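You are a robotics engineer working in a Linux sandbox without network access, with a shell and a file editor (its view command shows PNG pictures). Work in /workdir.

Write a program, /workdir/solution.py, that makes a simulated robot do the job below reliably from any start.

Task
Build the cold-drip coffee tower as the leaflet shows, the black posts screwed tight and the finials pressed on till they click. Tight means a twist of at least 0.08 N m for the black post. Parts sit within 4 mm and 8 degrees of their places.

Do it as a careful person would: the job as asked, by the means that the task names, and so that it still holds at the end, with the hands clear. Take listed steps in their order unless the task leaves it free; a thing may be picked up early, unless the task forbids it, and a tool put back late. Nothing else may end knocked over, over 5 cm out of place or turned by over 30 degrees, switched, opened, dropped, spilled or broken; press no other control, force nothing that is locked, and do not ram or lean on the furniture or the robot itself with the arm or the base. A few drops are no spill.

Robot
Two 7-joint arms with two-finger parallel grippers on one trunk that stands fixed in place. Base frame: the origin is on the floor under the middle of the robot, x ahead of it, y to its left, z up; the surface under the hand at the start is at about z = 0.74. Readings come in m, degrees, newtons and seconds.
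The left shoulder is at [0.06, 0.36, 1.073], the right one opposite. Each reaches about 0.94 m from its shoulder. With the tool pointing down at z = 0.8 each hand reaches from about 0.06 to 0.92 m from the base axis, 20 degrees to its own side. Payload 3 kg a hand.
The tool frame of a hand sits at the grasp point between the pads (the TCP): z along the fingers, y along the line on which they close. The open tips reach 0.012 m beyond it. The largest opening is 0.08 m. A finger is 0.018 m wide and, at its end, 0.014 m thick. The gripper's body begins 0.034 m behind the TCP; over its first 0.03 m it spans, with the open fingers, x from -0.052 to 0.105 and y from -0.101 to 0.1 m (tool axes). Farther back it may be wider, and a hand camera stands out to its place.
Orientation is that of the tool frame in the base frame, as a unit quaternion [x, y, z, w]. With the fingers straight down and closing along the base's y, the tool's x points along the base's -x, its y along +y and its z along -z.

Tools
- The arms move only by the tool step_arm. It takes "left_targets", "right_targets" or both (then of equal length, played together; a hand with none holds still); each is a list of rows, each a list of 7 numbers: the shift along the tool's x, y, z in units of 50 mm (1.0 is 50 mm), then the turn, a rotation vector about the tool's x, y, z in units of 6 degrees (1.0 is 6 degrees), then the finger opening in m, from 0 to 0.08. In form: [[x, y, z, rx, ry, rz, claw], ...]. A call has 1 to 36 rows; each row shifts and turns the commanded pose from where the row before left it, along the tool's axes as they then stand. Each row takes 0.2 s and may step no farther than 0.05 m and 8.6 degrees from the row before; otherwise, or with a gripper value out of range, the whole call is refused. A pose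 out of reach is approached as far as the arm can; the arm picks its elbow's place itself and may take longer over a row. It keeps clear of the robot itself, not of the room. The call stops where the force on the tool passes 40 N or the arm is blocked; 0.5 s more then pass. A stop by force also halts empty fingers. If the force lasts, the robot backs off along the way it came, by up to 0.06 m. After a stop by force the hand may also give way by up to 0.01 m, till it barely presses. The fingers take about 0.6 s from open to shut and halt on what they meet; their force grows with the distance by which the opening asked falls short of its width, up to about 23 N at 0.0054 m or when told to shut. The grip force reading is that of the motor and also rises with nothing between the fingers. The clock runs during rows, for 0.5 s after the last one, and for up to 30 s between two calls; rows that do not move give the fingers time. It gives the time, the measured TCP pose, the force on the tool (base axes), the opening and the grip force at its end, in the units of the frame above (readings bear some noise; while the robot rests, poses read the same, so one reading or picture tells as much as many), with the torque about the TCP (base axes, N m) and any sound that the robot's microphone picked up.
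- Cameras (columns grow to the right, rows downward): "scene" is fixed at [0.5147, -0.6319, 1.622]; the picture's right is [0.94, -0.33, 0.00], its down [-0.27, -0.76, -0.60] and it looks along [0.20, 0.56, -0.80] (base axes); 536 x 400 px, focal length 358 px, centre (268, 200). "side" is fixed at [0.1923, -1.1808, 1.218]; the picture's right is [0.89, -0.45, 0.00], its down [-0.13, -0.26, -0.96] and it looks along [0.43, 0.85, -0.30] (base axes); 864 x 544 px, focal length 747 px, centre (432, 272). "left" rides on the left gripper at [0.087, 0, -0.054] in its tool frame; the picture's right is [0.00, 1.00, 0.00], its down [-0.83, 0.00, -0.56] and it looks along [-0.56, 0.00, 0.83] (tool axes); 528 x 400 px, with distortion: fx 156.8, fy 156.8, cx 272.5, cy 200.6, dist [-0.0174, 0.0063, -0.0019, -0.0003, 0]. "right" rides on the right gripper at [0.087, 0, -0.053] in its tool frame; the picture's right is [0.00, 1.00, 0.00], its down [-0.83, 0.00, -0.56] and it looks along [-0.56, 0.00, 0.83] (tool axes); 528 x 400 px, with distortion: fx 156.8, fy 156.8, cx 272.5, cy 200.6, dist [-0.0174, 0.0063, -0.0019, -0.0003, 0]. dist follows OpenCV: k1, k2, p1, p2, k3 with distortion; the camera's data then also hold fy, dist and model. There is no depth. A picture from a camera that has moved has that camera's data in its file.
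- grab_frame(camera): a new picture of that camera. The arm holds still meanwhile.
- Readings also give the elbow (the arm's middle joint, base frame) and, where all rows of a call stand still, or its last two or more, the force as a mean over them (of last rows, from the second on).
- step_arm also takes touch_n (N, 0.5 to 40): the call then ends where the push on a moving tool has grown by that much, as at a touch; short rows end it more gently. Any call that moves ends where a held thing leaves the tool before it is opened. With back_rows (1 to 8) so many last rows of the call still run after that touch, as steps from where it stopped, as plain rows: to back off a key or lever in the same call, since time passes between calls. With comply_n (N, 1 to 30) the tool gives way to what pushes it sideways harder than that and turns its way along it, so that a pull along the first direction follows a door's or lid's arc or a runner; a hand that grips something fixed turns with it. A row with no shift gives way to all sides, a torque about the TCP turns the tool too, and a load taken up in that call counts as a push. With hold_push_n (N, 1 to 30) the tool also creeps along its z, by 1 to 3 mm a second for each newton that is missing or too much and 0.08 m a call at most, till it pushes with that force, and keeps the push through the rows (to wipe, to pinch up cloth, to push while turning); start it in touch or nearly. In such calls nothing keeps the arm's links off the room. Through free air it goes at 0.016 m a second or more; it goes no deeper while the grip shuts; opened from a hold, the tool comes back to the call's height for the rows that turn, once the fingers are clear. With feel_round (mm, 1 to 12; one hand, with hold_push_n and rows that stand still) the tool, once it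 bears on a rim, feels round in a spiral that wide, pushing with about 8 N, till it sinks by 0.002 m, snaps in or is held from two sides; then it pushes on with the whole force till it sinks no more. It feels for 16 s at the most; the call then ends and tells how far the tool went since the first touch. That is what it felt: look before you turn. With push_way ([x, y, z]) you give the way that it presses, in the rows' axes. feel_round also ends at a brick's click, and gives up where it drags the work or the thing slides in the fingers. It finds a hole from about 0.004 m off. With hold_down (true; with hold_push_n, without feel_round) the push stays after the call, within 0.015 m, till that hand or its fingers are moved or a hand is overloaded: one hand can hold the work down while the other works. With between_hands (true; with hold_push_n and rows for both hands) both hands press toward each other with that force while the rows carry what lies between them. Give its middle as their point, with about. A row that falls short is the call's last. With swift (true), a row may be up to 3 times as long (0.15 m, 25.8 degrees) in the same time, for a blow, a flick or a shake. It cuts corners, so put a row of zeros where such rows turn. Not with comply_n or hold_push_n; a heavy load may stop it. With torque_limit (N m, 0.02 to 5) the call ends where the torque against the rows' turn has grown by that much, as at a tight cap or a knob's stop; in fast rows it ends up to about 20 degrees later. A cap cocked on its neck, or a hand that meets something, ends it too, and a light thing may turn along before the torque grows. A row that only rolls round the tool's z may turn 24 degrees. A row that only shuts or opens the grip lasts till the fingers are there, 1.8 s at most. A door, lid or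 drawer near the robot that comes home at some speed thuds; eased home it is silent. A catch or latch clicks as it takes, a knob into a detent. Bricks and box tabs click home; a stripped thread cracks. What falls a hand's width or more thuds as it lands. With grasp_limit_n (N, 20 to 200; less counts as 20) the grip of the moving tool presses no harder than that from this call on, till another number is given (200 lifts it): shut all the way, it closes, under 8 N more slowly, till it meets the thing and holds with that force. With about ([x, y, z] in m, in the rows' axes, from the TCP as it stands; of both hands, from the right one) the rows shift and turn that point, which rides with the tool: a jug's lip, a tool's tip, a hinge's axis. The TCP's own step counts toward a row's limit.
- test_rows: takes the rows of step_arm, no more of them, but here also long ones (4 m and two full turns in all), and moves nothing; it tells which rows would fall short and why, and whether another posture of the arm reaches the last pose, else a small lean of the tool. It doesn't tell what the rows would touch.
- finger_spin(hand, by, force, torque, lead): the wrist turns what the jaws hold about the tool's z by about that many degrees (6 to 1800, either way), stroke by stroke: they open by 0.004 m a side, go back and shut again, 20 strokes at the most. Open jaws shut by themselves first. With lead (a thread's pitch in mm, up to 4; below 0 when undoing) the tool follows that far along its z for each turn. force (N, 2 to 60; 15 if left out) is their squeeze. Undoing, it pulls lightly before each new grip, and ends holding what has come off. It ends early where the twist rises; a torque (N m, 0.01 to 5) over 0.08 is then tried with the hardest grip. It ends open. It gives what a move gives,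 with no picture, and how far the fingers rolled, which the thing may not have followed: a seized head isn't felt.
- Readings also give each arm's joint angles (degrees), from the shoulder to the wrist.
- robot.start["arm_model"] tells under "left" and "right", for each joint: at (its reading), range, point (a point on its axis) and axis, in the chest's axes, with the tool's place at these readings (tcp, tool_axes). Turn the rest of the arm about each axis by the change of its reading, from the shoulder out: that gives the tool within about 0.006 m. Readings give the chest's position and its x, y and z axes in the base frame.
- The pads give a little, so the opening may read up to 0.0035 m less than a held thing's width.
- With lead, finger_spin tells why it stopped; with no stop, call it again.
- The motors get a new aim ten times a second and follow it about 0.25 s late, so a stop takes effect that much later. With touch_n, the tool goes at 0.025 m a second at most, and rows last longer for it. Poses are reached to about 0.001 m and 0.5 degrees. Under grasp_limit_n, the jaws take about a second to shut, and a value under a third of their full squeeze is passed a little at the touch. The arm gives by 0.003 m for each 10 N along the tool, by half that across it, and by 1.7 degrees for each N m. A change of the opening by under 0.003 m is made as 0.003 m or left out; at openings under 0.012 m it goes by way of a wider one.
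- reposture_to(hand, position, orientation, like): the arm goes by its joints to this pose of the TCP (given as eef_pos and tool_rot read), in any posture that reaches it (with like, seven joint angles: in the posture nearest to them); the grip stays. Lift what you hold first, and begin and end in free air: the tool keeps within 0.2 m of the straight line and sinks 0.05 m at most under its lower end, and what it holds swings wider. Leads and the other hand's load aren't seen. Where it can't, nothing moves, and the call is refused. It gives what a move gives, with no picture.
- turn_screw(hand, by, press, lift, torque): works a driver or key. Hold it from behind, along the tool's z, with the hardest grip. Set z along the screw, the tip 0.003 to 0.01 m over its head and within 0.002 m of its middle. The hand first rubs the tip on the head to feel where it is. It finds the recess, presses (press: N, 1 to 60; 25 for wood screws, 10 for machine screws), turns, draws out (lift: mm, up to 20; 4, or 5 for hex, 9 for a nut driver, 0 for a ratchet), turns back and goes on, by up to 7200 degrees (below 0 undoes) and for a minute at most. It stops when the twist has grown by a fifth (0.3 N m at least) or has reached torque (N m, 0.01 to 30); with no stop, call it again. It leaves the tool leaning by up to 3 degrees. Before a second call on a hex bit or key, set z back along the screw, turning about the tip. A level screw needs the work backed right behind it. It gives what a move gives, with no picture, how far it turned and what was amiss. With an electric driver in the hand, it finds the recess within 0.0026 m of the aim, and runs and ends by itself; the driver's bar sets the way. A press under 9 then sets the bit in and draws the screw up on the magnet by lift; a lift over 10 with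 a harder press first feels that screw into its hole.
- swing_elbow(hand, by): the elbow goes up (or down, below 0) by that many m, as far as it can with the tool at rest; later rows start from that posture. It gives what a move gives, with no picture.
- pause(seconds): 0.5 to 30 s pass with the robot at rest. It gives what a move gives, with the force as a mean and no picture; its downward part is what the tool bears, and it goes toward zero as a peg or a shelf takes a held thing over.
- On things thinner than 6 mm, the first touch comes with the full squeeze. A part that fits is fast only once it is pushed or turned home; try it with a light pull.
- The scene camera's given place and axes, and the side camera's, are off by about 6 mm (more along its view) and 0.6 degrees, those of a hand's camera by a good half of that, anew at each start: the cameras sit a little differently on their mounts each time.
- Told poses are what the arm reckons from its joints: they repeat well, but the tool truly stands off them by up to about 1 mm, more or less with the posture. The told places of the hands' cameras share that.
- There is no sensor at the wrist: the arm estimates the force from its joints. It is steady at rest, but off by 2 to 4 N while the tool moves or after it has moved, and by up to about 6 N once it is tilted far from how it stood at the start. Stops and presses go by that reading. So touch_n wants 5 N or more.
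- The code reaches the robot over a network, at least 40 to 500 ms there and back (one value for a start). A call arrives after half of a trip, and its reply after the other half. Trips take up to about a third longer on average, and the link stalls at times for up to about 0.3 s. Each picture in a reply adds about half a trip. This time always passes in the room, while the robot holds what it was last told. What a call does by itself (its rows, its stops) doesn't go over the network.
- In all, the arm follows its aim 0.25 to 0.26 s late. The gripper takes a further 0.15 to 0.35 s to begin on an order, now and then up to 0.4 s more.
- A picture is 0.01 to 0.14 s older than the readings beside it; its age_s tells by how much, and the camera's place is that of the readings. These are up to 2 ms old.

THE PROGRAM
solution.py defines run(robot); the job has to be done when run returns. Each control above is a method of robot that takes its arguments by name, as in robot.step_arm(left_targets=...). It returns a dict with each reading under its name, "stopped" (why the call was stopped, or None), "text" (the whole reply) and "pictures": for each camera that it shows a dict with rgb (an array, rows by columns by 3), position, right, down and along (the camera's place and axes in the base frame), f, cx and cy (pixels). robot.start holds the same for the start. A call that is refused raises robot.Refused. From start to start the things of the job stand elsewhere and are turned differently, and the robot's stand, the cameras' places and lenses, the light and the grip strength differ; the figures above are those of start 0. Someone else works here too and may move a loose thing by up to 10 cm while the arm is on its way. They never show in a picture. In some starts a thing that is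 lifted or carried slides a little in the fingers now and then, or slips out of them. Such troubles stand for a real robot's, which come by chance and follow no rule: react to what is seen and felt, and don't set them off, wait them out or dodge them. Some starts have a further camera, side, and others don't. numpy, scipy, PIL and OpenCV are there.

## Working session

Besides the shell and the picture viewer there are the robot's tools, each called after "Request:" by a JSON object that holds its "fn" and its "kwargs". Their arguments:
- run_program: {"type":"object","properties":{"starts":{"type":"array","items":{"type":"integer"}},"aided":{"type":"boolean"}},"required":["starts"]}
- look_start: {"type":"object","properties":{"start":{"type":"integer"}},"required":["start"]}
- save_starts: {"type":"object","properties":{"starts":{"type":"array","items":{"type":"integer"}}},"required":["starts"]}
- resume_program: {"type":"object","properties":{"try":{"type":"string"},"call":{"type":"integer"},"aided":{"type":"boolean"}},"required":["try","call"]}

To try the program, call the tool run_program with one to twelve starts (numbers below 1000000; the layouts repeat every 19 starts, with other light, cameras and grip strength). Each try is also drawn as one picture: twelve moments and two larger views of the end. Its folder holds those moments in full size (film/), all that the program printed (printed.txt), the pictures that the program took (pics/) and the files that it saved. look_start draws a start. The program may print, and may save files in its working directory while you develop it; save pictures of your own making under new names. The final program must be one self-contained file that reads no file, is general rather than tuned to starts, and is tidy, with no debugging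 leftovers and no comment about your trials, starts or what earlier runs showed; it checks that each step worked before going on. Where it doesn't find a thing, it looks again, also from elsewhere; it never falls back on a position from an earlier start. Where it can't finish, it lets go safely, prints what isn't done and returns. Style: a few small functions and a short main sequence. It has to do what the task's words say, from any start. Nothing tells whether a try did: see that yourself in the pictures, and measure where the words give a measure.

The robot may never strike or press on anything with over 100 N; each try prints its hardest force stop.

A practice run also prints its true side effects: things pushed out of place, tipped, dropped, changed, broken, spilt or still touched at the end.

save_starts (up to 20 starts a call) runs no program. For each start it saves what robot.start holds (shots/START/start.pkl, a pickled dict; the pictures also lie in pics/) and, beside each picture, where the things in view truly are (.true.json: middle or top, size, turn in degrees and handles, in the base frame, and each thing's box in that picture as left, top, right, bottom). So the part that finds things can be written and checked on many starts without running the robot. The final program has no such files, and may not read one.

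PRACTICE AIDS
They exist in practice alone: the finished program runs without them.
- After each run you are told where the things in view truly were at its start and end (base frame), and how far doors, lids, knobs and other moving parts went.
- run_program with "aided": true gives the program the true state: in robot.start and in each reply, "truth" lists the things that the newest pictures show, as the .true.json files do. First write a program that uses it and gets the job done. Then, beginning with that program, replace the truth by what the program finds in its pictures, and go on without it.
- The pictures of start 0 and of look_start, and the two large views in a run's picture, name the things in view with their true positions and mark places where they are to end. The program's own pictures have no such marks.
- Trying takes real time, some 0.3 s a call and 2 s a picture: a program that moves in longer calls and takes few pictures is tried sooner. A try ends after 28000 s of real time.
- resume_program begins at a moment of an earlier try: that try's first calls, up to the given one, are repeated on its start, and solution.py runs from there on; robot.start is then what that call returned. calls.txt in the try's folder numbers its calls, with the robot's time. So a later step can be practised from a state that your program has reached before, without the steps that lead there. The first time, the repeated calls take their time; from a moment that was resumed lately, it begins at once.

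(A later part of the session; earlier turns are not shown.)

```bash
cd /workdir; cat src/f_plan.py
```

```text
# ---------------------------------------------------------------- planning grips and ways

# height: of the TCP over the part's underside; width: the opening that holds it;
# entry: how far over its seat the part first meets the tower; slack: from how far over it the part has gone in.
Grip = namedtuple('Grip', 'height width entry slack')
GRIPS = {
    'base': Grip(0.035, 0.0055, 0.0, 0.0),
    'black post': Grip(0.100, 0.0151, 0.012, 0.008),
    'carafe': Grip(0.090, 0.0475, 0.004, 0.0025),
    'shelf': Grip(0.0135, 0.0155, 0.024, 0.004),
    'cup': Grip(0.052, 0.0576, 0.014, 0.004),
    'filter': Grip(0.051, 0.0119, 0.057, 0.008),
    'sprinkler': Grip(0.019, 0.0562, 0.006, 0.0035),
    'brass post': Grip(0.080, 0.0151, 0.014, 0.006),
    'finial': Grip(0.016, 0.0187, 0.009, 0.005),
    'flask': Grip(0.094, 0.0515, 0.014, 0.004),
    'lid': Grip(0.019, 0.0536, 0.006, 0.0035),
    'needle': Grip(0.1205, 0.0173, 0.107, 0.004),
}
# Where along its axis a lying part can be gripped, and from what lean a part drops back onto its foot.
LYING_GRIPS = {'black post': (0.090, 0.060, 0.030), 'brass post': (0.070, 0.045, 0.020), 'finial': (0.011,),
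               'carafe': (0.086,), 'cup': (0.050, 0.030), 'flask': (0.095,), 'filter': (0.043,), 'needle': (0.121,),
               'sprinkler': (0.010,), 'lid': (0.010,)}
RIGHTING = {'finial': 24, 'filter': 28, 'cup': 10, 'sprinkler': 32, 'lid': 32}
UPRIGHT_ONLY = ('shelf', 'filter', 'carafe')
PITCHES = (0, -7, -14, -21, -28, -35, -42, -49)
FAIR, BLOCKED = 5.0, 16.0
Plan = namedtuple('Plan', 'cost hand take put')
NO_PLAN = Plan(np.inf, None, None, None)
Room = namedtuple('Room', 'columns back left')


@dataclass(eq=False)
class Part:
    kind: str
    pose: Pose
    move_before: int = None
    moved: bool = False


def columns_of(kind, pose):
    """Upright cylinders (x, y, radius, top) that enclose a part."""
    if kind in THREEFOLD:
        hub, end = ((0.084, 0.020), (0.003, 0.032)) if kind == 'base' else ((0.042, 0.010), (0.015, 0.010))
        return [(*pose.p[:2], hub[0], pose.p[2] + hub[1])] + [
            (*pose.apply(POST_CIRCLE * heading(corner))[:2], end[0], pose.p[2] + end[1]) for corner in CORNERS]
    radii, heights = SHAPES[kind].profile.T
    if standing(pose):
        return [(*pose.p[:2], radius, pose.p[2] + heights[radii >= radius].max()) for radius in set(radii)]
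    levels = np.linspace(0, heights[-1], 12)
    return [(x, y, radius, z + radius * math.sin(math.radians(pose.lean)))
            for (x, y, z), radius in zip(pose.apply(np.outer(levels, UP)), np.interp(levels, heights, radii))]


def holder_columns(things):
    """Cylinders that enclose the rack under the posts and the stand under the needle."""
    posts = [pose.p[:2] for kind, pose in things if kind.endswith('post')]
    return ([(*(a + b) / 2, 0.024, TABLE + RACK) for a, b in itertools.product(posts, posts) if a[0] <= b[0]]
            + [(*pose.p[:2], 0.032, TABLE + RACK) for kind, pose in things if kind == 'needle'])


def leaflet_columns(pose):
    """Rows of cylinders that rise like stairs over the leaflet."""
    return [(*pose.apply([Leaflet.depth * row / 8 + 0.03, y, 0])[:2], 0.03, TABLE + Leaflet.height * (row + 1) / 8)
            for row in range(8) for y in np.linspace(-1, 1, 12) * (Leaflet.width / 2 - 0.022)]


def top_of(kind, pose):
    return max(column[3] for column in columns_of(kind, pose))


def box_points(xs, ys, z):
    return [(x, y, z) for x in np.linspace(*xs, 2 + int((xs[1] - xs[0]) / 0.008))
            for y in np.linspace(*ys, 2 + int((ys[1] - ys[0]) / 0.008))]


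PALM = np.array(box_points((-0.028, 0.020), (-0.101, 0.101), -0.034)
                + box_points((-0.052, -0.036), (-0.101, 0.101), -0.043)
                + box_points((0.028, 0.036), (-0.101, 0.101), -0.043)
                + box_points((0.044, 0.105), (-0.022, 0.022), -0.034)
                + [(x, y, -0.09) for x in (-0.052, 0.036) for y in np.linspace(-0.104, 0.104, 21)]
                + [(x, y, z) for x in (-0.032, 0.032) for y in np.linspace(-0.09, -0.04, 6) for z in (-0.125, -0.15)])


def finger_points(opening):
    return np.array([(x, side * (opening / 2 + y), z) for x in (-0.009, 0, 0.009) for side in (-1, 1)
                     for z, thick in ((0.012, 0.014), (-0.004, 0.016), (-0.02, 0.02)) for y in (0, thick)])


def body_of(hand, pose, extra=()):
    """Points and radii that fill the palm, the extra points in the tool's axes, the wrist and the forearm."""
    wrist = hand.wrist(pose)
    back = unit(hand.shoulder + UP * 0.12 - wrist)
    inward = hand.sign * unit(np.cross(back, pose.R[:, 2]))
    along = np.repeat(np.arange(-0.04, 0.4, 0.04), 3)
    bulge = np.interp(along, [-0.04, 0, 0.06, 0.22], [0.01, 0.08, 0.08, 0]) * np.resize([0, 0.5, 1], len(along))
    groups = [(pose.apply(np.vstack([PALM, *extra])), 0.0),
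              (pose.apply(np.outer([-0.13, -0.17, -0.21, -0.25], UP)), 0.046),
              (wrist + np.outer(along, back) + np.outer(bulge, inward), 0.053)]
    return np.vstack([points for points, _ in groups]), np.hstack([[r] * len(points) for points, r in groups])


def beside(points, columns):
    """How far each point is to the side of each column."""
    return np.hypot(points[:, :1] - columns[:, 0], points[:, 1:2] - columns[:, 1]) - columns[:, 2]


def clearance(hand, pose, room, opening=None):
    """How near the palm and forearm, and with an opening the fingers, come to anything. A thin thing that reaches
    up between the points of the palm counts by its height."""
    points, radii = body_of(hand, pose, [finger_points(opening)] if opening else [])
    columns = room.columns[room.columns[:, 3] > points[:, 2].min() - 0.05]
    aside, above = beside(points, columns), points[:, 2:] - columns[:, 3]
    things = np.where((aside > 0) & (above > 0), np.hypot(aside, above), np.maximum(aside, above)).min(1, initial=1)
    pierced = above[:len(PALM)][aside[:len(PALM)] < 0.002].min(initial=1)
    back = max(room.back, pose.p[0] + 0.03)
    walls = np.minimum(0.88 * (back - points[:, 0]) + 0.47 * (points[:, 2] - TABLE), room.left - points[:, 1])
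    return min(np.min(things - radii), pierced, np.min(walls - radii) / 8 + 0.012, points[:len(PALM), 2].min() - TABLE)


def awkwardness(hand, tool, room, opening=None):
    """The cost of a tool pose: for passing near things, for a twisted or stretched arm and for having failed."""
    free, spare = clearance(hand, tool, room, opening), hand.spare_reach(tool)
    failures = sum(gap(pose.p, tool.p) < 0.03 and np.trace(pose.R.T @ tool.R) > 2.9 for pose in hand.failed)
    return (50 * max(0, 0.02 - free) + 2500 * max(0, 0.004 - free) + 0.3 * (hand.twist(tool) / 150) ** 2
            + 5 * max(0, 0.04 - spare) + 400 * max(0, 0.009 - spare) + max(0, 15 - hand.bend(tool)) / 10 + 3 * failures)


def holds(part, pitch):
    """For each way to hold a part: its pose in the tool's axes, and the tool poses that take it so."""
    kind, pose = part.kind, part.pose
    point, yaws = UP * GRIPS[kind].height, range(0, 360, 10)
    if kind == 'shelf':
        point, yaws = point - heading(0) * (Shelf.hub + Shelf.bore) / 2, CORNERS
        tools = [pose @ tool_pose(point, yaw, pitch) for yaw in (90, -90)]
    elif standing(pose):
        tools = [pose @ tool_pose(point, 0, pitch)]
    elif upended(pose):
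        tools = [tool_pose(pose.apply(UP * SHAPES[kind].height * 0.4), pose.yaw, pitch) @ Pose([0, 0, -0.005])]
    else:
        yaws = [0]
        tools = [tool_pose(pose.apply(UP * z), pose.yaw + flip, pitch) for z in LYING_GRIPS[kind] for flip in (0, 180)]
    for tool in tools:
        tips = tool.apply(finger_points(0))[:, 2].min()
        held = tool.shifted(UP * max(0, underside(kind, pose) + 0.0015 - tips)).inverse() @ pose
        yield held, [pose @ upright([0, 0, 0], yaw) @ held.inverse() for yaw in yaws]


def best_tool(hand, tools, lift, room, opening=None):
    """The least awkward of these tool poses, and its cost."""
    return min(((awkwardness(hand, tool, room, opening), tool) for tool in tools
                if hand.reaches(tool) and hand.reaches(tool.shifted(UP * lift))),
               key=lambda option: option[0], default=(np.inf, None))


def above_floor(room, part):
    """The room without what the part lies on."""
    return room._replace(columns=room.columns[room.columns[:, 3] > underside(part.kind, part.pose) + 0.003])


def like_poses(kind, pose):
    """The poses, turned about the vertical, that serve as well as this one."""
    yaws = CORNERS if kind == 'shelf' else range(0, 360, 10) if standing(pose) or upended(pose) else [0]
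    return [Pose(pose.p, turn(UP * yaw) @ pose.R) for yaw in yaws]


def plan_carry(hand, part, target, room, entry=0.0, pitches=PITCHES):
    """The cheapest way for this hand to take the part and to set it down at the target, if there is one."""
    best, around = NO_PLAN, above_floor(room, part)
    targets = like_poses(part.kind, target) if target else []
    for pitch in pitches:
        extra = abs(pitch) / (12 if standing(part.pose) else 50)
        for held, takes in holds(part, pitch) if best.cost > extra else ():
            taking, take = best_tool(hand, takes, 0.03, around, GRIPS[part.kind].width + 0.018)
            if taking + extra < best.cost:
                puts = [pose @ held.inverse() for pose in targets]
                putting, put = best_tool(hand, puts, entry + 0.012, room) if puts else (0, None)
                best = min(best, Plan(taking + putting + extra, hand, take, put), key=lambda plan: plan.cost)
    return best


def passing_height(hand, pose, columns, margin):
    """The least height of the TCP at which the hand and its load pass over everything here."""
    extra = [finger_points(max(hand.opening, hand.claw))]
    if hand.load:
        extra.append(np.vstack(hulls_of(hand.load.kind, hand.load.pose))[::5])
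        if not hand.load.stood:
            extra.append(-UP @ pose.R * (SHAPES[hand.load.kind].height + 0.01))
    points, radii = body_of(hand, pose, extra)
    tops = np.where(beside(points, columns) < radii[:, None] + margin, columns[:, 3], TABLE).max(1)
    return pose.p[2] + np.max(tops + radii + margin - points[:, 2])


def way_over(hand, start, via, goal, columns):
    """Poses from over start, by way of a point, to over the goal. They rise once and sink once, and only as
    far as they must with a load; an empty hand keeps well up."""
    corners = np.array([start.p, via, goal.p])
    marks = np.cumsum([0, gap(start.p, via) + 1e-6, gap(via, goal.p) + 1e-6])
    angle, attitude = hand.turning(start, goal)
    rows = max(marks[-1] / (0.025 if hand.load else 0.04), angle / 7.7)
    poses = [Pose([np.interp(share * marks[-1], marks, axis) for axis in corners.T], attitude(share))
             for share in np.linspace(0, 1, math.ceil(rows) + 1)]
    heights = np.r_[start.p[2], np.zeros(len(poses) - 2), goal.p[2]]
    for _ in range(2):
        needs = [passing_height(hand, pose, columns, 0.016 if hand.load else 0.022) for pose in poses]
        heights = np.maximum(heights, ndimage.maximum_filter1d(needs, 3 if hand.load else 7))
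        heights = np.minimum(np.maximum.accumulate(heights), np.maximum.accumulate(heights[::-1])[::-1])
        poses = [hand.drawn_in(Pose(at_height(pose.p, z), pose.R)) for pose, z in zip(poses, heights)]
    return poses


def low_way(hand, start, goal, room, front):
    """The way for a load that keeps it lowest, with little detour."""
    vias = [start.p + reach * heading(angle) for reach in (0.07, 0.14) for angle in range(0, 360, 24)]
    vias = [via for via in vias if via[0] > min(front + 0.07, start.p[0]) and via[0] < room.back - 0.05
            and via[1] < max(room.left - 0.11, start.p[1]) and 0.33 < gap(via, hand.shoulder) < 0.78]
    ways = [way_over(hand, start, via, goal, room.columns) for via in [(start.p + goal.p) / 2] + vias]
    return min(ways, key=lambda way: sum(gap(a.p, b.p) * (b.p[2] - start.p[2] + 0.05) for a, b in zip(way, way[1:])))


def distances(points, start, end):
    """The horizontal distances of points from the stretch between start and end."""
    way, offsets = (end - start)[:2], points[:, :2] - start[:2]
    share = np.clip(offsets @ way / (way @ way + 1e-12), 0, 1)
    return np.linalg.norm(offsets - np.outer(share, way), axis=1)
```

```bash
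cd /workdir; head -c 29000 src/g_job.py
```

```text
# ---------------------------------------------------------------- the bench

def seats(kind, z, corners=False):
    return [(kind, pose) for _, pose in on_corners(None, z * MM)] if corners else [(kind, Pose(UP * z * MM))]


STEPS = (seats('black post', 20, True) + seats('carafe', 20) + seats('shelf', 124) + seats('cup', 120)
         + seats('filter', 123) + seats('sprinkler', 174) + seats('brass post', 134, True) + seats('shelf', 220)
         + seats('finial', 231, True) + seats('flask', 216) + seats('lid', 306) + seats('needle', 215))
LEFT_HANDED = ('black post', 'brass post', 'shelf')
AREA = (0.3, -0.8), (1.04, 0.62)


def tower_of(steps):
    return Group(SHAPES['base'].members + [(SHAPES[kind], seat) for kind, seat in steps])


class Bench:
    """The two hands, the parts on the table and the tower."""

    def __init__(self, robot):
        self.robot = robot
        self.hands = self.left, self.right = Hand(robot, 'left'), Hand(robot, 'right')
        self.parts, self.built, self.fixtures, self.lost = [], [], [], []
        self.base = self.edges = self.walls = None

    def hand_for(self, kind):
        return self.left if kind in LEFT_HANDED else self.right

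    def of_kind(self, kind):
        return [part for part in self.parts if part.kind == kind]

    def things(self, without=(), built=None):
        """The kind and the pose of every part whose place is known."""
        return ([(part.kind, part.pose) for part in self.parts + [self.base] if part not in without]
                + [(kind, self.base.pose @ seat) for kind, seat in (self.built if built is None else built)])

    def top_on(self, kind, seat):
        return top_end(kind, self.base.pose @ seat)

    def room(self, without=(), built=None):
        columns = [column for thing in self.things(without, built) for column in columns_of(*thing)]
        return Room(np.array(columns + self.fixtures), *self.walls)

    def lose(self, part, why):
        """Notes that a part has to be looked for, and breaks the step off."""
        self.parts = [other for other in self.parts if other is not part]
        self.lost.append((part.kind, part.pose.p))
        raise Trouble(f'the {part.kind} {why}')


def park(bench, hand):
    if gap(hand.pose.p, hand.rest.p) > 0.01:
        travel(bench, hand, hand.rest)
        if abs(hand.joints[2]) > 12:
            hand.straighten()


def travel(bench, hand, goal):
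    """Goes up, across and down to the goal, with the other hand out of the way. An elbow that has drifted
    is set right first, the sooner when the goal is near the wall on the left."""
    if goal is not hand.rest:
        if abs(hand.joints[2]) > (12 if goal.p[1] > 0.25 else 35) and not hand.load:
            park(bench, hand)
        park(bench, bench.left if hand is bench.right else bench.right)
    if hand.load:
        way = low_way(hand, hand.pose.shifted(UP * 0.03), goal, bench.room(), bench.edges[0])
        hand.move(hand.pose.shifted(UP * 0.03), step=0.015)
        hand.check_load()
        hand.go(*way, goal, step=0.03)
        hand.check_load()
    else:
        columns = bench.room().columns if bench.base else np.array([[0, 0, 9, TABLE + 0.22]])
        hand.go(*way_over(hand, hand.pose, (hand.pose.p + goal.p) / 2, goal, columns), goal)


def lower(hand, tool, entry):
    """Feels its way down from entry over the tool pose, and tells how far over it the hand stopped."""
    hand.go(tool.shifted(UP * (entry + 0.005)), step=0.02)
    hand.move(tool.shifted(-UP * 0.005), step=0.0025, touch_n=8)
    hand.check_load()
    return hand.pose.p[2] - tool.p[2]


def point_at(bench, point):
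    """Brings shut fingertips over a point, and gives the hand and the pose in which they touch it."""
    options = []
    for hand, pitch in itertools.product(bench.hands, PITCHES[:3]):
        tools = [tool_pose(point, yaw, pitch) @ Pose([0, 0, -0.012]) for yaw in range(0, 360, 15)]
        cost, tool = best_tool(hand, tools, 0.02, bench.room())
        options.append((cost + 3 * gap(hand.pose.p, point) + (pitch / 6) ** 2, hand, tool))
    cost, hand, tool = min(options, key=lambda option: option[0])
    if cost > BLOCKED + 5:
        raise Stuck(f'no hand gets to {point.round(3)}')
    hand.grip(0)
    travel(bench, hand, tool.shifted(UP * 0.022))
    return hand, tool


def felt_at(bench, point):
    """Whether fingertips that come from above meet something at this point."""
    hand, tool = point_at(bench, point)
    height = lower(hand, tool.shifted(-UP * 0.003), 0.018) - 0.003
    note('felt', '', hand, height)
    hand.rise(0.04)
    return abs(height) < 0.004


# ---------------------------------------------------------------- finding the parts

def told_offset(views):
    """By how much the told places of a camera are shifted, level, against those of its tool."""
    axes = np.vstack([np.c_[view.tool.R, np.eye(3)[:, :2]] for view in views])
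    apart = np.hstack([view.picture['position'] - view.tool.p for view in views])
    return np.r_[np.linalg.lstsq(axes, apart, rcond=None)[0][3:], 0]


def calibrate(bench, hand, kind, pose, earlier):
    """Finds how the hand's camera sits on its mount, from looks at one part from several sides.
    Gives the earlier views and the new ones, all set right."""
    views = []
    for twist, z in ((75, 1.0), (75, 0.91), (-5, 0.91), (-85, 0.91), (-165, 0.91)):
        high = hand.drawn_in(hand.facing(at_height(pose.p, 1.0), twist))
        hand.go(Pose(at_height(high.p, z), high.R)) if views else travel(bench, hand, high)
        views.append(hand.look())
    hand.offset = told_offset(earlier + views)
    for view in views:
        view.camera = hand.camera(view.picture)
    result = best_fit(fit(SHAPES[kind], start, views, [0.005, 0.005, 0.0003, 0, 0, 3],
                          (14, 14, 11, 8, 6, 4, 3, 2, 2, 2), camera_play=[0.003, 0.003, 0.004, 0.5, 0.5, 0.5])
                      for start in (pose, measure(kind, pose.p, views, 0.012).pose))
    note('calib', kind, result, pose)
    if result.support < 0.55:
        raise Trouble(f'the {hand.side} camera does not show the {kind} clearly')
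    hand.mount = hand.mount @ result.camera
    for view in earlier + views:
        view.camera = hand.camera(view.picture)
    return earlier + views


def sweep(bench, hand, kind, stations):
    """Views from the stations (x, y, yaw), and from beside them till a part of this kind is found, on which the
    hand's camera is then calibrated."""
    views = []
    for inward, z in ((0, 1.0), (0.08, 1.04), (0.16, 0.98)):
        for x, y, yaw in stations:
            travel(bench, hand, hand.drawn_in(tool_pose([x, y - hand.sign * inward, z], yaw)))
            views.append(hand.look())
        chart = Map(views, *AREA)
        bench.edges = bench.edges or chart.table_edges()
        for pose in search(chart, kind, 1, [], bench.edges):
            return calibrate(bench, hand, kind, pose, views)
    raise Stuck(f'no {kind} is to be seen')


def survey(bench):
    """Looks the table over and finds the parts."""
    views = sweep(bench, bench.right, 'base', ((0.53, -0.52, 0), (0.76, -0.52, 60), (0.76, -0.3, 120),
                                               (0.53, -0.3, 0), (0.53, -0.08, 0), (0.74, -0.08, 120)))
    views += sweep(bench, bench.left, 'shelf', ((0.53, 0.36, 0), (0.76, 0.38, -90),
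                                                (0.76, 0.14, -120), (0.53, 0.12, 0)))
    chart, things, missing = Map(views, *AREA), [], []
    for kind, count in COUNTS.items():
        found = search(chart, kind, count, things, bench.edges)
        things += [(kind, pose) for pose in found]
        missing += [kind] * (count - len(found))
    if 'base' in missing:
        raise Trouble('the base is not to be seen')
    bench.base, *bench.parts = [Part(*thing) for thing in things]
    leaflet = search_leaflet(views, np.array([bench.edges[0] + 0.46, bench.base.pose.p[1], TABLE]))
    bench.fixtures = holder_columns(things) + (leaflet_columns(leaflet) if leaflet else [])
    bench.walls = bench.edges[0] + 0.45, max(pose.p[1] for _, pose in things) + 0.11
    bench.lost = [(kind, bench.base.pose.p) for kind in missing]


def look_round(bench, point, height, count):
    """Views of a point from several sides, from this height or as near to it as there is room."""
    hand = min(bench.hands, key=lambda hand: gap(hand.shoulder, point))
    hand.claw, room, views = OPEN, bench.room(), []
    for sector in sorted(np.array_split(np.arange(-170, 91, 20), count),
                         key=lambda sector: sector[0] * (-1 if hand.twist(hand.pose) > -40 else 1)):
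        options = []
        for twist, back in itertools.product(sector, (0, 0.04, 0.08, 0.12)):
            pose = hand.drawn_in(hand.facing(at_height(point, height), twist) @ Pose([back, 0, 0]))
            pose = Pose(at_height(pose.p, max(height, passing_height(hand, pose, room.columns, 0.022))), pose.R)
            pose = hand.drawn_in(pose)
            eye = pose.apply([0.087, 0, -0.054])
            options.append((awkwardness(hand, pose, room) / 30 + np.linalg.norm(eye - point)
                            + abs(twist - sector.mean()) / 2000, pose))
        travel(bench, hand, min(options, key=lambda option: option[0])[1])
        views.append(hand.look())
    return views


def find_tower(bench, near):
    """Finds the base, with what stands on it, after it has been moved."""
    views = look_round(bench, near, max(0.92, TABLE + tower_of(bench.built).height + 0.03), 2)
    if bench.built:
        poses = [upright(near, bench.base.pose.yaw + yaw) for yaw in range(-60, 60, 6)]
    else:
        poses = search(Map(views, near - 0.25, near + 0.25), 'base', 1, [], bench.edges) or [bench.base.pose]
    shifts = grid(0.12 if bench.built else 0, 0.003)
    result = locate(tower_of(bench.built), poses, shifts, views, [0.003, 0.003, 0, 0, 0, 3])
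    note('found', 'base', result, bench.base.pose)
    if result.support < CLEARLY:
        raise Trouble('the base is not to be seen')
    bench.base.pose = result.pose
    for part in bench.parts:
        part.move_before = None


def on_tower(bench, number, views, reach):
    """The best fit for a step's part on or about its seat."""
    kind, seat = STEPS[number]
    shape = Group([(SHAPES[kind], seat)], tower_of(STEPS[:number]).members)
    shifts = np.vstack([grid(reach, 0.002) + UP * z for z in np.arange(0, min(GRIPS[kind].entry, 0.024) + MM, 0.003)])
    play = [0.002, 0.002, 0.001, 0, 0, 0]
    result = likelier(fit(shape, bench.base.pose, views, play), locate(shape, [bench.base.pose], shifts, views, play))
    return result._replace(pose=result.pose @ seat)


def find_part(bench, kind, near):
    """Looks for a part round a place, and then all over the table."""
    due = STEPS[len(bench.built)]
    if kind == due[0] == 'filter' and gap(near, bench.base.pose.p) < 0.06 and felt_at(bench, bench.top_on(*due)):
        return bench.built.append(due)
    stations = [np.array([bench.edges[0] + x, y, TABLE]) for x in (0.1, 0.32) for y in np.arange(-0.55, 0.4, 0.23)]
    for centre in [at_height(near, TABLE)] + sorted(stations, key=lambda station: gap(station, near)):
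        views = look_round(bench, centre, 0.96, 3)
        if kind == due[0] != 'filter' and gap(centre, bench.base.pose.p) < 0.1:
            result = on_tower(bench, len(bench.built), views, 0.025)
            if result.support > SURELY:
                return bench.parts.append(Part(kind, result.pose))
        masked = [copy.deepcopy(view) for view in views]
        for view, (other, pose) in itertools.product(masked, bench.things()):
            if other not in THREEFOLD or kind in ('lid', 'shelf') or pose.p[2] > TABLE + 0.05:
                view.cover(hulls_of(other, pose))
        chart = Map(masked, centre - 0.22, centre + 0.22)
        for guess in itertools.islice(search_fallen(chart, kind, bench.things(), bench.edges, views), 2):
            note('guess', kind, guess, guess.pose)
            place = middle(kind, guess.pose)
            close = look_round(bench, place, top_of(kind, guess.pose) + 0.07, 2)
            result = any_pose(kind, place, close, 0.024 if kind in RACKED else 0.012, guess.pose)
            result = finial_pose(result, close) if kind == 'finial' else result
            note('found', kind, result, guess.pose)
            if result.support > SURELY and is_new(kind, result.pose, bench.things()):
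                return bench.parts.append(Part(kind, settled(kind, result.pose)))
    raise Stuck(f'the {kind} is not to be found')


# ---------------------------------------------------------------- taking and setting down

def look_at(hand, kind, pose, reach):
    """Fits a part that rests near this pose."""
    spins = (0,) if standing(pose) else (-8, -4, 0, 4, 8)
    pivot = Pose(middle(kind, pose))
    poses = [upright(pivot.p, spin) @ pivot.inverse() @ pose for spin in spins]
    play = [0.003, 0.003, 0, 0, 0, 3 * (kind in THREEFOLD or not standing(pose))]
    shape, views = shape_of(kind, pose), [hand.look()]
    return best_fit([fit(shape, pose, views, play), locate(shape, poses, grid(reach, reach / 10), views, play)])


def take(bench, part, plan):
    """Looks at a part from close by and grips it."""
    hand, width = plan.hand, GRIPS[part.kind].width
    over = UP * (top_of(part.kind, part.pose) - plan.take.p[2])
    hand.claw = OPEN
    travel(bench, hand, hand.drawn_in(plan.take.shifted(over + UP * 0.035)))
    result = look_at(hand, part.kind, part.pose, 0.015)
    note('take', part.kind, result, part.pose)
    if result.support < FAINTLY:
        bench.lose(part, 'is not where it was')
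    tool, part.pose = result.pose @ part.pose.inverse() @ plan.take, result.pose
    hand.claw = min(OPEN, width + (0.012 if part.kind == 'base' else 0.018))
    hand.go(tool.shifted(over + UP * 0.019))
    if not hand.move(tool, step=0.005, touch_n=10) or hand.pose.p[2] < tool.p[2] + 0.002:
        hand.grip(0)
    if abs(hand.opening - width) > 0.003:
        hand.failed.append(tool)
        hand.grip(width + 0.018)
        hand.move(tool.shifted(over + UP * 0.025), step=0.02)
        bench.lose(part, 'has not come between the fingers')


def pick(bench, part, plan):
    """Makes a part the load of the plan's hand."""
    hand, centred = plan.hand, plan.take.inverse() @ part.pose
    take(bench, part, plan)
    held = hand.pose.inverse() @ part.pose
    held.p[1] = centred.p[1]
    hand.load = Load(part.kind, held, held, hand.pose, standing(part.pose), GRIPS[part.kind].width)
    bench.parts.remove(part)


def carry(bench, plan, lift):
    """Brings the load to a little over where the plan puts it."""
    travel(bench, plan.hand, plan.hand.drawn_in(plan.put.shifted(UP * lift + 0.012 * heading(plan.put.yaw))))


def look_at_load(hand):
    """Measures how far the held part has slid or swung, and gives the view with it masked out."""
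    load, view = hand.load, hand.look()
    shape, pivot = (SHAPES if load.stood else FALLEN)[load.kind], upright(hand.pose.p, hand.pose.yaw)
    swings = not load.stood and shape.height > 0.03
    play = [0.0005 if load.stood else 0.002, 0.0007, 0.002, 0.3, 2 if swings else 0.7, load.kind == 'shelf']
    on_pivot = pivot.inverse() @ hand.pose @ load.gripped
    poses = [pivot @ leaning([0, 0, 0], 0, swing) @ on_pivot @ upright([0, 0, 0], spin)
             for swing in (range(-45, 46, 3) if swings else [0])
             for spin in (range(-12, 13, 2) if load.kind == 'shelf' else [0])]
    result = likelier(fit(shape, hand.pose @ load.pose, [view], play, pivot=pivot),
                      locate(shape, poses, np.outer(np.arange(-0.014, 0.0011, MM), UP), [view], play, pivot))
    note('held', load.kind, result, hand.pose @ load.pose)
    if result.support > FAINTLY:
        load.pose = hand.pose.inverse() @ result.pose
    view.cover(hulls_of(load.kind, hand.pose @ load.pose))
    return view


def tool_for(hand, target):
    """The tool pose nearest to the present one that sets the held part down at the target."""
    held = hand.pose @ hand.load.pose
    if hand.load.kind == 'shelf':
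        return upright(target.p, held.yaw - wrap(held.yaw - target.yaw, 120)) @ hand.load.pose.inverse()
    righting = Rotation.align_vectors([target.R[:, 2]], [held.R[:, 2]])[0].as_matrix()
    return Pose(target.p, righting @ held.R) @ hand.load.pose.inverse()


def let_go(hand):
    load, hand.load = hand.load, None
    hand.grip(GRIPS[load.kind].width + (0.005 if load.kind == 'filter' else 0.012))
    hand.rise(max(0, top_of(load.kind, hand.pose @ load.pose) - hand.pose.p[2]) + 0.035)


def spare_place(bench, hand):
    """The lowest tool pose for setting the held part down: where it was taken or, as a post's peg is easily missed,
    so near to the bare table that a post that hangs askew comes to lie there."""
    load, tools = hand.load, []
    if load.stood and load.kind.endswith('post'):
        tools = [tool_pose(pose.p + UP * 0.025, yaw) for yaw in range(0, 360, 20)
                 for _, pose in standing_places(bench, Part(load.kind, Pose(at_height(hand.pose.p, TABLE))), ())[:3]]
    return best_tool(hand, tools, 0.15, bench.room())[1] or load.taken


def put_down(bench, hand):
    """Sets down what the hand still holds, however low it hangs now. Either way it has to be looked for."""
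    load, tool = hand.load, hand.load.taken
    hand.grip(0)
    if hand.opening > 0.003:
        sunk = 0.035 * (hand.opening < GRIPS[load.kind].width - 0.003)
        load.pose, load.width = load.gripped.shifted(-sunk * UP @ hand.pose.R), hand.opening
        if gap(hand.pose.p, tool.p) > 0.003:
            tool = spare_place(bench, hand)
            travel(bench, hand, hand.drawn_in(Pose(at_height(tool.p, load.taken.p[2] + sunk + 0.03), tool.R)))
        hand.move(tool.shifted(-UP * 0.004), step=0.004, touch_n=8)
    bench.lost.append((load.kind, hand.pose.p))
    let_go(hand)


# ---------------------------------------------------------------- making room

def table_spots(bench, part, radius, step):
    """Spots on the table, within reach of the part's hand, with this much room to the table's edges."""
    (front, right, _), shoulder = bench.edges, bench.hand_for(part.kind).shoulder
    spots = at_height(middle(part.kind, part.pose), TABLE) + grid(0.6, step)
    (x, y, _), span = spots.T, distances(spots, shoulder, shoulder)
    return spots[(front + radius + 0.01 < x) & (x < front + 0.42 - radius) & (right + 0.04 < y - radius)
                 & (y + radius < bench.walls[1] - 0.1) & (0.35 < span) & (span < 0.77)]


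def best_few(places):
    """The cheapest of the places (cost, pose) that lie well apart."""
    few = []
    for cost, pose in sorted(places, key=lambda place: place[0]):
        if len(few) < 6 and all(gap(pose.p, other.p) > 0.05 for _, other in few):
            few.append((cost, pose))
    return few


def standing_places(bench, part, keep_clear):
    """Poses from which a part's hand can later take it straight from above, with their costs."""
    radius, shoulder = SHAPES[part.kind].radius, bench.hand_for(part.kind).shoulder
    may_roll = part.kind in RACKED or not standing(part.pose)
    brink = bench.edges[0] + (0.18 if may_roll else radius + 0.05)
    spots = table_spots(bench, part, radius, 0.02)
    free = beside(spots, bench.room([part]).columns).min(1) - radius
    tower = keep_clear[1] if keep_clear else bench.base.pose.p
    shadow = np.array([distances(tower[None], shoulder, spot)[0] for spot in spots])
    way, wanted = distances(spots, part.pose.p, part.pose.p), 0.14 if upended(part.pose) else 0.06
    costs = (way + 10 * (wanted - free).clip(0) + 20 * (0.19 - shadow).clip(0)
             + 2 * (distances(spots, shoulder, shoulder) - 0.65).clip(0) + 10 * (brink - spots[:, 0]).clip(0))
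    usable = (free > 0.01) & (way >= 0.07 * upended(part.pose))
    if keep_clear:
        usable &= distances(spots, *keep_clear) > DISC.radius + 0.018 + radius
    lean = 0 if standing(part.pose) else 180 if upended(part.pose) else RIGHTING.get(part.kind, 0)
    pose = resting(part.kind, np.zeros(3), part.pose.yaw, lean)
    return best_few((cost, pose.shifted(spot)) for cost, spot in zip(costs[usable], spots[usable]))


def lying_places(bench, part):
    """Poses in which a part could lie so that its hand can take it slantwise by its top end, with their costs."""
    kind, hand, room, places = part.kind, bench.hand_for(part.kind), bench.room([part]), []
    lean = (UPENDED if upended(part.pose) else LYING)[kind]
    level, spots = resting(kind, np.zeros(3), 0, lean), table_spots(bench, part, SHAPES[kind].height / 2, 0.03)
    _, (slantwise,) = next(holds(Part(kind, resting(kind, np.zeros(3), 0, LYING[kind])), PITCHES[-1]))
    for spot, yaw in itertools.product(spots[beside(spots, room.columns).min(1) > 0.02], range(0, 360, 30)):
        pose, tool = upright(spot, yaw) @ level, upright(spot, yaw) @ slantwise
        if hand.reaches(tool) and gap(spot, part.pose.p) < 0.45:
            outline = np.array(columns_of(kind, pose))
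            free = np.min(beside(outline, room.columns) - outline[:, 2:3])
            if free > 0.008:
                places.append((awkwardness(hand, tool, room, GRIPS[kind].width + 0.018) + 3 * gap(spot, part.pose.p)
                               + 20 * max(0, 0.03 - free) + 12 * max(0, bench.edges[0] + 0.2 - spot[0]), pose))
    return best_few(places)


def ways_out(bench, part):
    """Yields the free level shifts that bring a lying part to where a hand can grip it."""
    room, outline = bench.room([part]), np.array(columns_of(part.kind, part.pose))
    for angle in range(0, 360, 30 if part.kind == 'finial' else 90):
        for shift in np.outer(np.arange(0.04, 0.13, 0.02), heading(part.pose.yaw + angle)):
            there = outline + np.r_[shift, 0]
            free = np.min(beside(there, above_floor(room, part).columns) - there[:, 2:3])
            if free < -0.006 or there[:, 0].min() < bench.edges[0] + 0.05:
                break
            if taking_cost(bench, Part(part.kind, part.pose.shifted(shift)), room) < FAIR:
                yield shift
                break


def pushes(bench, part, shift):
    """Yields the plans by which shut fingertips push a lying part so far."""
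    room, outline, way = bench.room([part]), np.array(columns_of(part.kind, part.pose)), unit(shift)
    centre = middle(part.kind, part.pose)
    behind = centre - way * (np.max((centre[:2] - outline[:, :2]) @ way[:2] + outline[:, 2]) + 0.019)
    for hand, pitch, spin in itertools.product(bench.hands, (21, 14) + PITCHES[::2], range(0, 360, 15)):
        tool = tool_pose(behind, bearing(way) + spin, pitch) @ Pose([0, 0, -0.008])
        tool = tool.shifted(UP * (max(TABLE + 0.003, centre[2] - 0.012) - tool.apply(finger_points(0))[:, 2].min()))
        path = [tool.shifted(share * (shift + 0.008 * way)) for share in (0, 0.5, 1)]
        if all(map(hand.reaches, path)):
            cost = max(awkwardness(hand, pose, room, MM) for pose in path) + abs(pitch) / 50 + abs(wrap(spin, 90)) / 60
            yield Plan(cost + 10 * np.linalg.norm(shift), hand, path[0], path[-1])


def push_clear(bench, part):
    """Slowly pushes a fallen part out of a corner in which no hand can grip it, or else moves a tall neighbour."""
    plans = (plan for shift in ways_out(bench, part) for plan in pushes(bench, part, shift))
    cost, hand, start, end = min(plans, key=lambda plan: plan.cost, default=NO_PLAN)
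    note('push', part.kind, Plan(cost, hand, start, end))
    if cost < BLOCKED:
        hand.grip(0)
        travel(bench, hand, hand.drawn_in(start.shifted(UP * 0.05)))
        if not hand.move(start, step=0.005, touch_n=8):
            hand.move(end, step=0.004, touch_n=10)
        hand.rise(0.06)
        hand.failed.append(start)
        part.pose = part.pose.shifted(end.p - start.p)
        bench.lose(part, 'has to be looked at anew')
    for other in bench.parts:
        shape = SHAPES[other.kind]
        if (other.kind not in RACKED and standing(other.pose) and shape.height > 0.04
                and gap(other.pose.p, part.pose.p) < shape.radius + 0.1):
            move_aside(bench, other, (part.pose.p, part.pose.p))
            raise Trouble(f'the {other.kind} was in the way')


def move_aside(bench, part, keep_clear=()):
    """Sets a part down on a better spot, off the stretch keep_clear, and as near to upright as can be done."""
    room, kind, places = bench.room([part]), part.kind, []
    if kind != 'needle':
        places += standing_places(bench, part, keep_clear)
    if not standing(part.pose):
        detour = (-12 if upended(part.pose) else 5) + sum(cost for cost, _ in places[:1])
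        places += [(detour + cost, pose) for cost, pose in lying_places(bench, part)]
    plans = [(plan_carry(hand, part, target, room), cost) for cost, target in places for hand in bench.hands]
    plan, _ = min(plans, key=lambda entry: entry[0].cost + entry[1], default=(NO_PLAN, 0))
    note('aside', kind, plan)
    if plan.cost > BLOCKED and not standing(part.pose):
        push_clear(bench, part)
    if plan.cost > BLOCKED + 5:
        raise Stuck(f'there is no way to move the {kind}')
    hand, target = plan.hand, plan.put @ plan.take.inverse() @ part.pose
    pick(bench, part, plan)
    carry(bench, plan, 0.02 if standing(part.pose) else 0.04)
    for _ in range(3):
        look_at_load(hand)
        tool = tool_for(hand, target)
        if (tool.inverse() @ hand.pose).lean < 3:
            break
        hand.go(hand.drawn_in(tool.shifted(UP * 0.04)))
    height = lower(hand, tool, 0.01)
    note('down', kind, hand, height)
    if height > 0.006:
        bench.fixtures.append((*middle(kind, target)[:2], 0.06, TABLE + height))
        raise Trouble(f'something lies where the {kind} was to go')
    part.pose = hand.pose @ hand.load.pose
    part.pose = upright(at_height(part.pose.p, TABLE), part.pose.yaw) if standing(target) else part.pose
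    bench.parts.append(part)
    let_go(hand)
    if abs(height) > 0.004 or min(target.lean, abs(target.lean - LYING.get(kind, 0))) > 5:
        bench.lose(part, 'has to be looked at anew')


def within_reach(bench):
    """Whether the left hand can screw on all posts, and the right hand fill the tower."""
    studs = [bench.base.pose.apply(POST_CIRCLE * heading(corner)) for corner in CORNERS]
    return (max(gap(stud, bench.left.shoulder) for stud in studs) < 0.795
            and gap(bench.base.pose.p, bench.right.shoulder) < 0.78)


def in_the_way(bench, site):
    """The parts that the base would meet on its way to the site."""
    def meets(part):
        columns = np.array(columns_of(part.kind, part.pose) + [(*part.pose.p[:2], 0.03, 0)] * (part.kind in RACKED))
        return np.min(distances(columns, bench.base.pose.p, site) - columns[:, 2]) < DISC.radius + 0.015
    return list(filter(meets, bench.parts))


def choose_site(bench):
    """The nearest place for the base within both hands' reach, with few and movable things in the way."""
    here = bench.base.pose.p

    def cost(site):
        return (gap(site, here) + 0.01 * sum(gap(part.pose.p, site) < 0.15 for part in bench.parts)
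                + sum(9 if part.kind in RACKED else 0.04 for part in in_the_way(bench, site)))
    sites = [site for site in here + grid(0.24, 0.01) if 0.66 < gap(site, bench.left.shoulder) < 0.725
             and gap(site, bench.right.shoulder) < 0.76 and site[0] > bench.edges[0] + 0.11]
    for site in sorted(sites, key=cost):
        if all(part.kind not in RACKED and standing_places(bench, part, (here, site))
               for part in in_the_way(bench, site)):
            return site
    raise Stuck('there is no room to bring the base within reach')


def slide_base(bench, site):
    """Draws the base to the site by a stud, if possible by one that leads the way."""
    base = bench.base
    shift, room, plans = site - base.pose.p, bench.room([base]), []
    for hand, corner, yaw in itertools.product(bench.hands, CORNERS, range(0, 360, 15)):
        arm = base.pose.R @ heading(corner)
        ends = [tool_pose(base.pose.p + POST_CIRCLE * arm + UP * GRIPS['base'].height + way, yaw) for way in (0, shift)]
        if all(hand.reaches(end) for end in ends):
            cost = max(awkwardness(hand, ends[0].shifted(share * shift), room) for share in (0, 0.33, 0.67, 1))
            plans.append(Plan(cost + 20 * (np.linalg.norm(shift) - arm @ shift), hand, *ends))
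    if not plans:
        raise Stuck('the base is out of reach')
    plan = min(plans, key=lambda plan: plan.cost)
    note('slide', 'base', plan)
    take(bench, base, plan)
    start = plan.hand.pose
    plan.hand.move(start.shifted(shift), step=0.005, touch_n=20)
    note('slid', 'base', plan.hand, 0)
    base.pose = base.pose.shifted(at_height(plan.hand.pose.p - start.p, 0))
    plan.hand.grip(0.018)
    plan.hand.rise(0.04)
    find_tower(bench, base.pose.p)


def bring_base_near(bench):
    for _ in range(8):
        if within_reach(bench):
            return
        site = choose_site(ben
```

```bash
cd /workdir; tail -c +28900 src/g_job.py
```

```text
 for _ in range(8):
        if within_reach(bench):
            return
        site = choose_site(bench)
        blocking = in_the_way(bench, site)
        if blocking:
            tallest = max(blocking, key=lambda part: SHAPES[part.kind].height)
            if not uncover(bench, tallest):
                move_aside(bench, tallest, (bench.base.pose.p, site))
        else:
            slide_base(bench, site)
    raise Stuck('the base does not get within reach')


def room_at(bench, number, part):
    """What will stand round the part at a later step."""
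    done = {kind for kind, _ in STEPS[:number]} - {kind for kind, _ in STEPS[number:]}
    return bench.room([part] + [other for other in bench.parts if other.kind in done], STEPS[:number])


def off_seat(bench, part, seat):
    return np.linalg.norm(part.pose.p - bench.base.pose.apply(seat.p))


def plan_step(bench, part, number):
    kind, seat = STEPS[number]
    if any(off_seat(bench, other, seat) < 0.03 for other in bench.of_kind(kind) if other is not part):
        return NO_PLAN
    if standing(part.pose):
        pitches = PITCHES[:1 if kind in UPRIGHT_ONLY else 4]
    else:
        pitches = PITCHES if kind == 'needle' else ()
    return plan_carry(bench.hand_for(kind), part, bench.base.pose @ seat, room_at(bench, number, part),
                      GRIPS[kind].entry, pitches)


def assign(bench, kind, now):
    """Which of the like parts serves best for which of the steps to come: (step, part, plan) for each."""
    numbers = [number for number in range(now, len(STEPS)) if STEPS[number][0] == kind]
    plans = {(number, part): plan_step(bench, part, number) for number in numbers for part in bench.of_kind(kind)}
    pairs = min((list(zip(numbers, order)) for order in itertools.permutations(bench.of_kind(kind))),
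                key=lambda pairs: sum(min(plans[pair].cost, 99) * 0.9 ** rank for rank, pair in enumerate(pairs)))
    return [(*pair, plans[pair]) for pair in pairs]


def taking_cost(bench, part, room=None):
    return min(plan_carry(hand, part, None, room or bench.room([part])).cost for hand in bench.hands)


def schedule_moves(bench, now):
    """Marks the parts that had better be moved before the growing tower gets in their way."""
    for kind in {part.kind for part in bench.parts if part.move_before is None} - set(RACKED):
        for turn_comes, part, plan in assign(bench, kind, now):
            part.move_before = -1
            if plan.cost > FAIR and standing(part.pose):
                costs = {number: taking_cost(bench, part, room_at(bench, number, part))
                         for number in range(now, turn_comes + 1)}
                least = min(costs.values())
                if least < costs[turn_comes] - 0.5:
                    part.move_before = max(number for number, cost in costs.items() if cost < least + 0.2)


def neighbours_in_the_way(bench, part):
    """The fewest standing parts that have to go before a hand can get at this one."""
    movable = [other for other in bench.parts if other is not part and other.kind != 'needle' and standing(other.pose)]
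    fixed, opening, options = above_floor(bench.room([part] + movable), part), GRIPS[part.kind].width + 0.018, []
    alone = {other: fixed._replace(columns=np.array(columns_of(other.kind, other.pose))) for other in movable}
    for hand, pitch in itertools.product(bench.hands, PITCHES[::2]):
        for tool in (tool for _, takes in holds(part, pitch) for tool in takes[::2]):
            if hand.reaches(tool) and awkwardness(hand, tool, fixed, opening) < FAIR:
                options.append([other for other in movable if clearance(hand, tool, alone[other], opening) < 0.004])
    return min(options, key=len, default=[])


def uncover(bench, part):
    """Moves the neighbours that keep the hands from a part, and tells whether any could be moved."""
    count = 0
    with contextlib.suppress(Stuck):
        while count < 4 and taking_cost(bench, part) > 9 and (blocking := neighbours_in_the_way(bench, part)):
            move_aside(bench, min(blocking, key=lambda other: taking_cost(bench, other)),
                       (part.pose.p, top_end(part.kind, part.pose)))
            count += 1
    return count > 0


def make_ready(bench, number):
    """Moves and rights parts till this step's part can be fetched, and gives the part and the plan for it."""
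    kind = STEPS[number][0]
    if number == 0:
        bring_base_near(bench)
    schedule_moves(bench, number)
    for part in [part for part in bench.parts if part.move_before == number]:
        with contextlib.suppress(Stuck):
            uncover(bench, part)
            move_aside(bench, part)
        part.move_before = -1
    if not bench.of_kind(kind):
        find_part(bench, kind, bench.base.pose.p)
    for _ in range(8):
        _, part, plan = assign(bench, kind, number)[0]
        note('plan', kind, plan)
        if plan.cost < FAIR + 2 * (not standing(part.pose)):
            return part, plan
        if uncover(bench, part):
            continue
        may_move = not part.moved and kind not in RACKED
        if not standing(part.pose) or may_move and taking_cost(bench, part) < plan.cost - 2:
            part.moved = standing(part.pose)
            move_aside(bench, part)
        elif plan.cost < BLOCKED:
            return part, plan
        else:
            break
    raise Stuck(f'there is no safe way to fetch the {kind}')


# ---------------------------------------------------------------- building

SEARCH = np.array([(0, 0), (0, 0), (-1.8, 0), (1.8, 0), (0, 1.8), (0, -1.8), (-3.5, 0), (3.5, 0)]) * MM


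def follow_tower(bench, view):
    """Measures where the tower stands, as this view's hand sees it."""
    result = locate(tower_of(bench.built), [bench.base.pose], grid(0.009, 0.0015), [view], [0.003, 0.003, 0, 0, 0, 3])
    note('tower', 'base', result, bench.base.pose)
    if result.support < 0.3:
        bench.lose(bench.base, 'is not where it was')
    bench.base.pose = result.pose


def seat_part(bench, hand, seat):
    """Lowers the held part onto its seat. Where it catches, looks again and tries a little to each side."""
    grip = GRIPS[hand.load.kind]
    for x, y in SEARCH:
        follow_tower(bench, look_at_load(hand))
        tool = tool_for(hand, bench.base.pose @ seat)
        height = lower(hand, tool.shifted(turn(UP * tool.yaw) @ [x, y, 0]), grip.entry)
        note('down', hand.load.kind, hand, height)
        if height < grip.slack:
            return
        over = tool.shifted(UP * (grip.entry + 0.012))
        hand.go(Pose(at_height(hand.pose.p, over.p[2]), tool.R), over.shifted(0.012 * heading(tool.yaw)), step=0.006)
    raise Trouble(f'the {hand.load.kind} does not go into its place')


def screw_tight(hand, seat):
    """Turns a post that rests on its stud till the twist rises, with the fingers along it."""
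    if hand.pose.lean < 178:
        post = hand.load
        let_go(hand)
        hand.go(tool_pose(seat.apply(UP * 0.15), hand.pose.yaw))
        hand.move(tool_pose(seat.apply(UP * 0.104), hand.pose.yaw), step=0.005, touch_n=10)
        hand.grip(0)
        hand.load = post
    if not any(hand.screw(GRIPS['black post'].width + 0.012) for _ in range(4)):
        let_go(hand)
        raise Stuck('the black post does not get tight')


def shows_in_place(bench, number, views):
    follow_tower(bench, views[-1])
    result, seat = on_tower(bench, number, views, 0.006), bench.base.pose @ STEPS[number][1]
    note('check', STEPS[number][0], result, seat)
    return result.support > CLEARLY and np.linalg.norm(result.pose.p - seat.p) < 0.004


def seen_in_place(bench, hand, number):
    """Whether a step's part sits on its seat, as seen from where the hand let go of it or from other sides."""
    kind, seat = STEPS[number]
    target = bench.base.pose @ seat
    if gap(hand.pose.p, target.p) < 0.06:
        hand.grip(OPEN)
        if shows_in_place(bench, number, [hand.look()]):
            return True
    return shows_in_place(bench, number, look_round(bench, target.p, top_of(kind, target) + 0.05, 2))


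def press_finial(bench, seat):
    """Presses the finial straight down till it clicks."""
    hand, tool = point_at(bench, bench.top_on('finial', seat))
    for force in (24, 29, 34):
        hand.go(tool.shifted(UP * 0.006))
        stopped = hand.move(tool.shifted(-UP * 0.027), step=0.0012, touch_n=force)
        note('pressed', hand.heard, hand, hand.pose.p[2] - tool.p[2])
        hand.rise(0.02 if stopped else 0.045)
        if 'snap' in bench.left.heard + bench.right.heard:
            return
    raise Stuck('the finial does not click')


def install(bench, number):
    """One step of the leaflet. A black post that is on its stud already is not lifted, as its thread may hold.
    The filter hardly shows in the cup, so it is felt for."""
    kind, seat = STEPS[number]
    hand = bench.hand_for(kind)
    if len(bench.built) == number:
        part, plan = make_ready(bench, number)
        pick(bench, part, plan)
        bench.left.heard = bench.right.heard = ''
        if kind != 'black post' or off_seat(bench, part, seat) > GRIPS[kind].slack:
            carry(bench, plan, GRIPS[kind].entry + 0.012)
            seat_part(bench, hand, seat)
        if kind == 'black post':
            screw_tight(hand, bench.base.pose @ seat)
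        bench.built.append((kind, seat))
        let_go(hand)
    if not (felt_at(bench, bench.top_on(kind, seat)) if kind == 'filter' else seen_in_place(bench, hand, number)):
        bench.built.pop()
        bench.lose(Part(kind, bench.base.pose @ seat), 'is not in its place')
    if kind == 'finial':
        press_finial(bench, seat)


def free_hands(bench):
    """Returns what the hands hold, and draws empty fingers up and open."""
    for hand in bench.hands:
        if hand.load:
            put_down(bench, hand)
        elif hand.claw < OPEN:
            hand.grip(hand.opening + 0.012)
            hand.rise(0.035)
        hand.claw = OPEN


def persist(bench, action, *arguments):
    """Finds again what has been lost and carries an action out, anew after any trouble."""
    for attempt in range(16):
        try:
            if attempt:
                free_hands(bench)
            while bench.lost:
                kind, near = bench.lost[0]
                find_tower(bench, near) if kind == 'base' else find_part(bench, kind, near)
                bench.lost.pop(0)
            return action(bench, *arguments)
        except Trouble as trouble:
            print(f'Trying again: {trouble}.')
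    raise Stuck('the same step keeps going wrong')


def withdraw(bench):
    """Frees the hands and parks them."""
    for _ in range(3):
        try:
            free_hands(bench)
            for hand in bench.hands:
                park(bench, hand)
            return
        except (Trouble, bench.robot.Refused) as trouble:
            print(f'The hands are not clear yet: {trouble}.')


def run(robot):
    bench = Bench(robot)
    try:
        persist(bench, survey)
        note('survey', '', bench)
        for number in range(len(STEPS)):
            persist(bench, install, number)
    except (Stuck, Trouble, robot.Refused) as reason:
        print(f'Stopped: {reason}. Not done:', ', '.join(kind for kind, _ in STEPS[len(bench.built):]))
    withdraw(bench)
```

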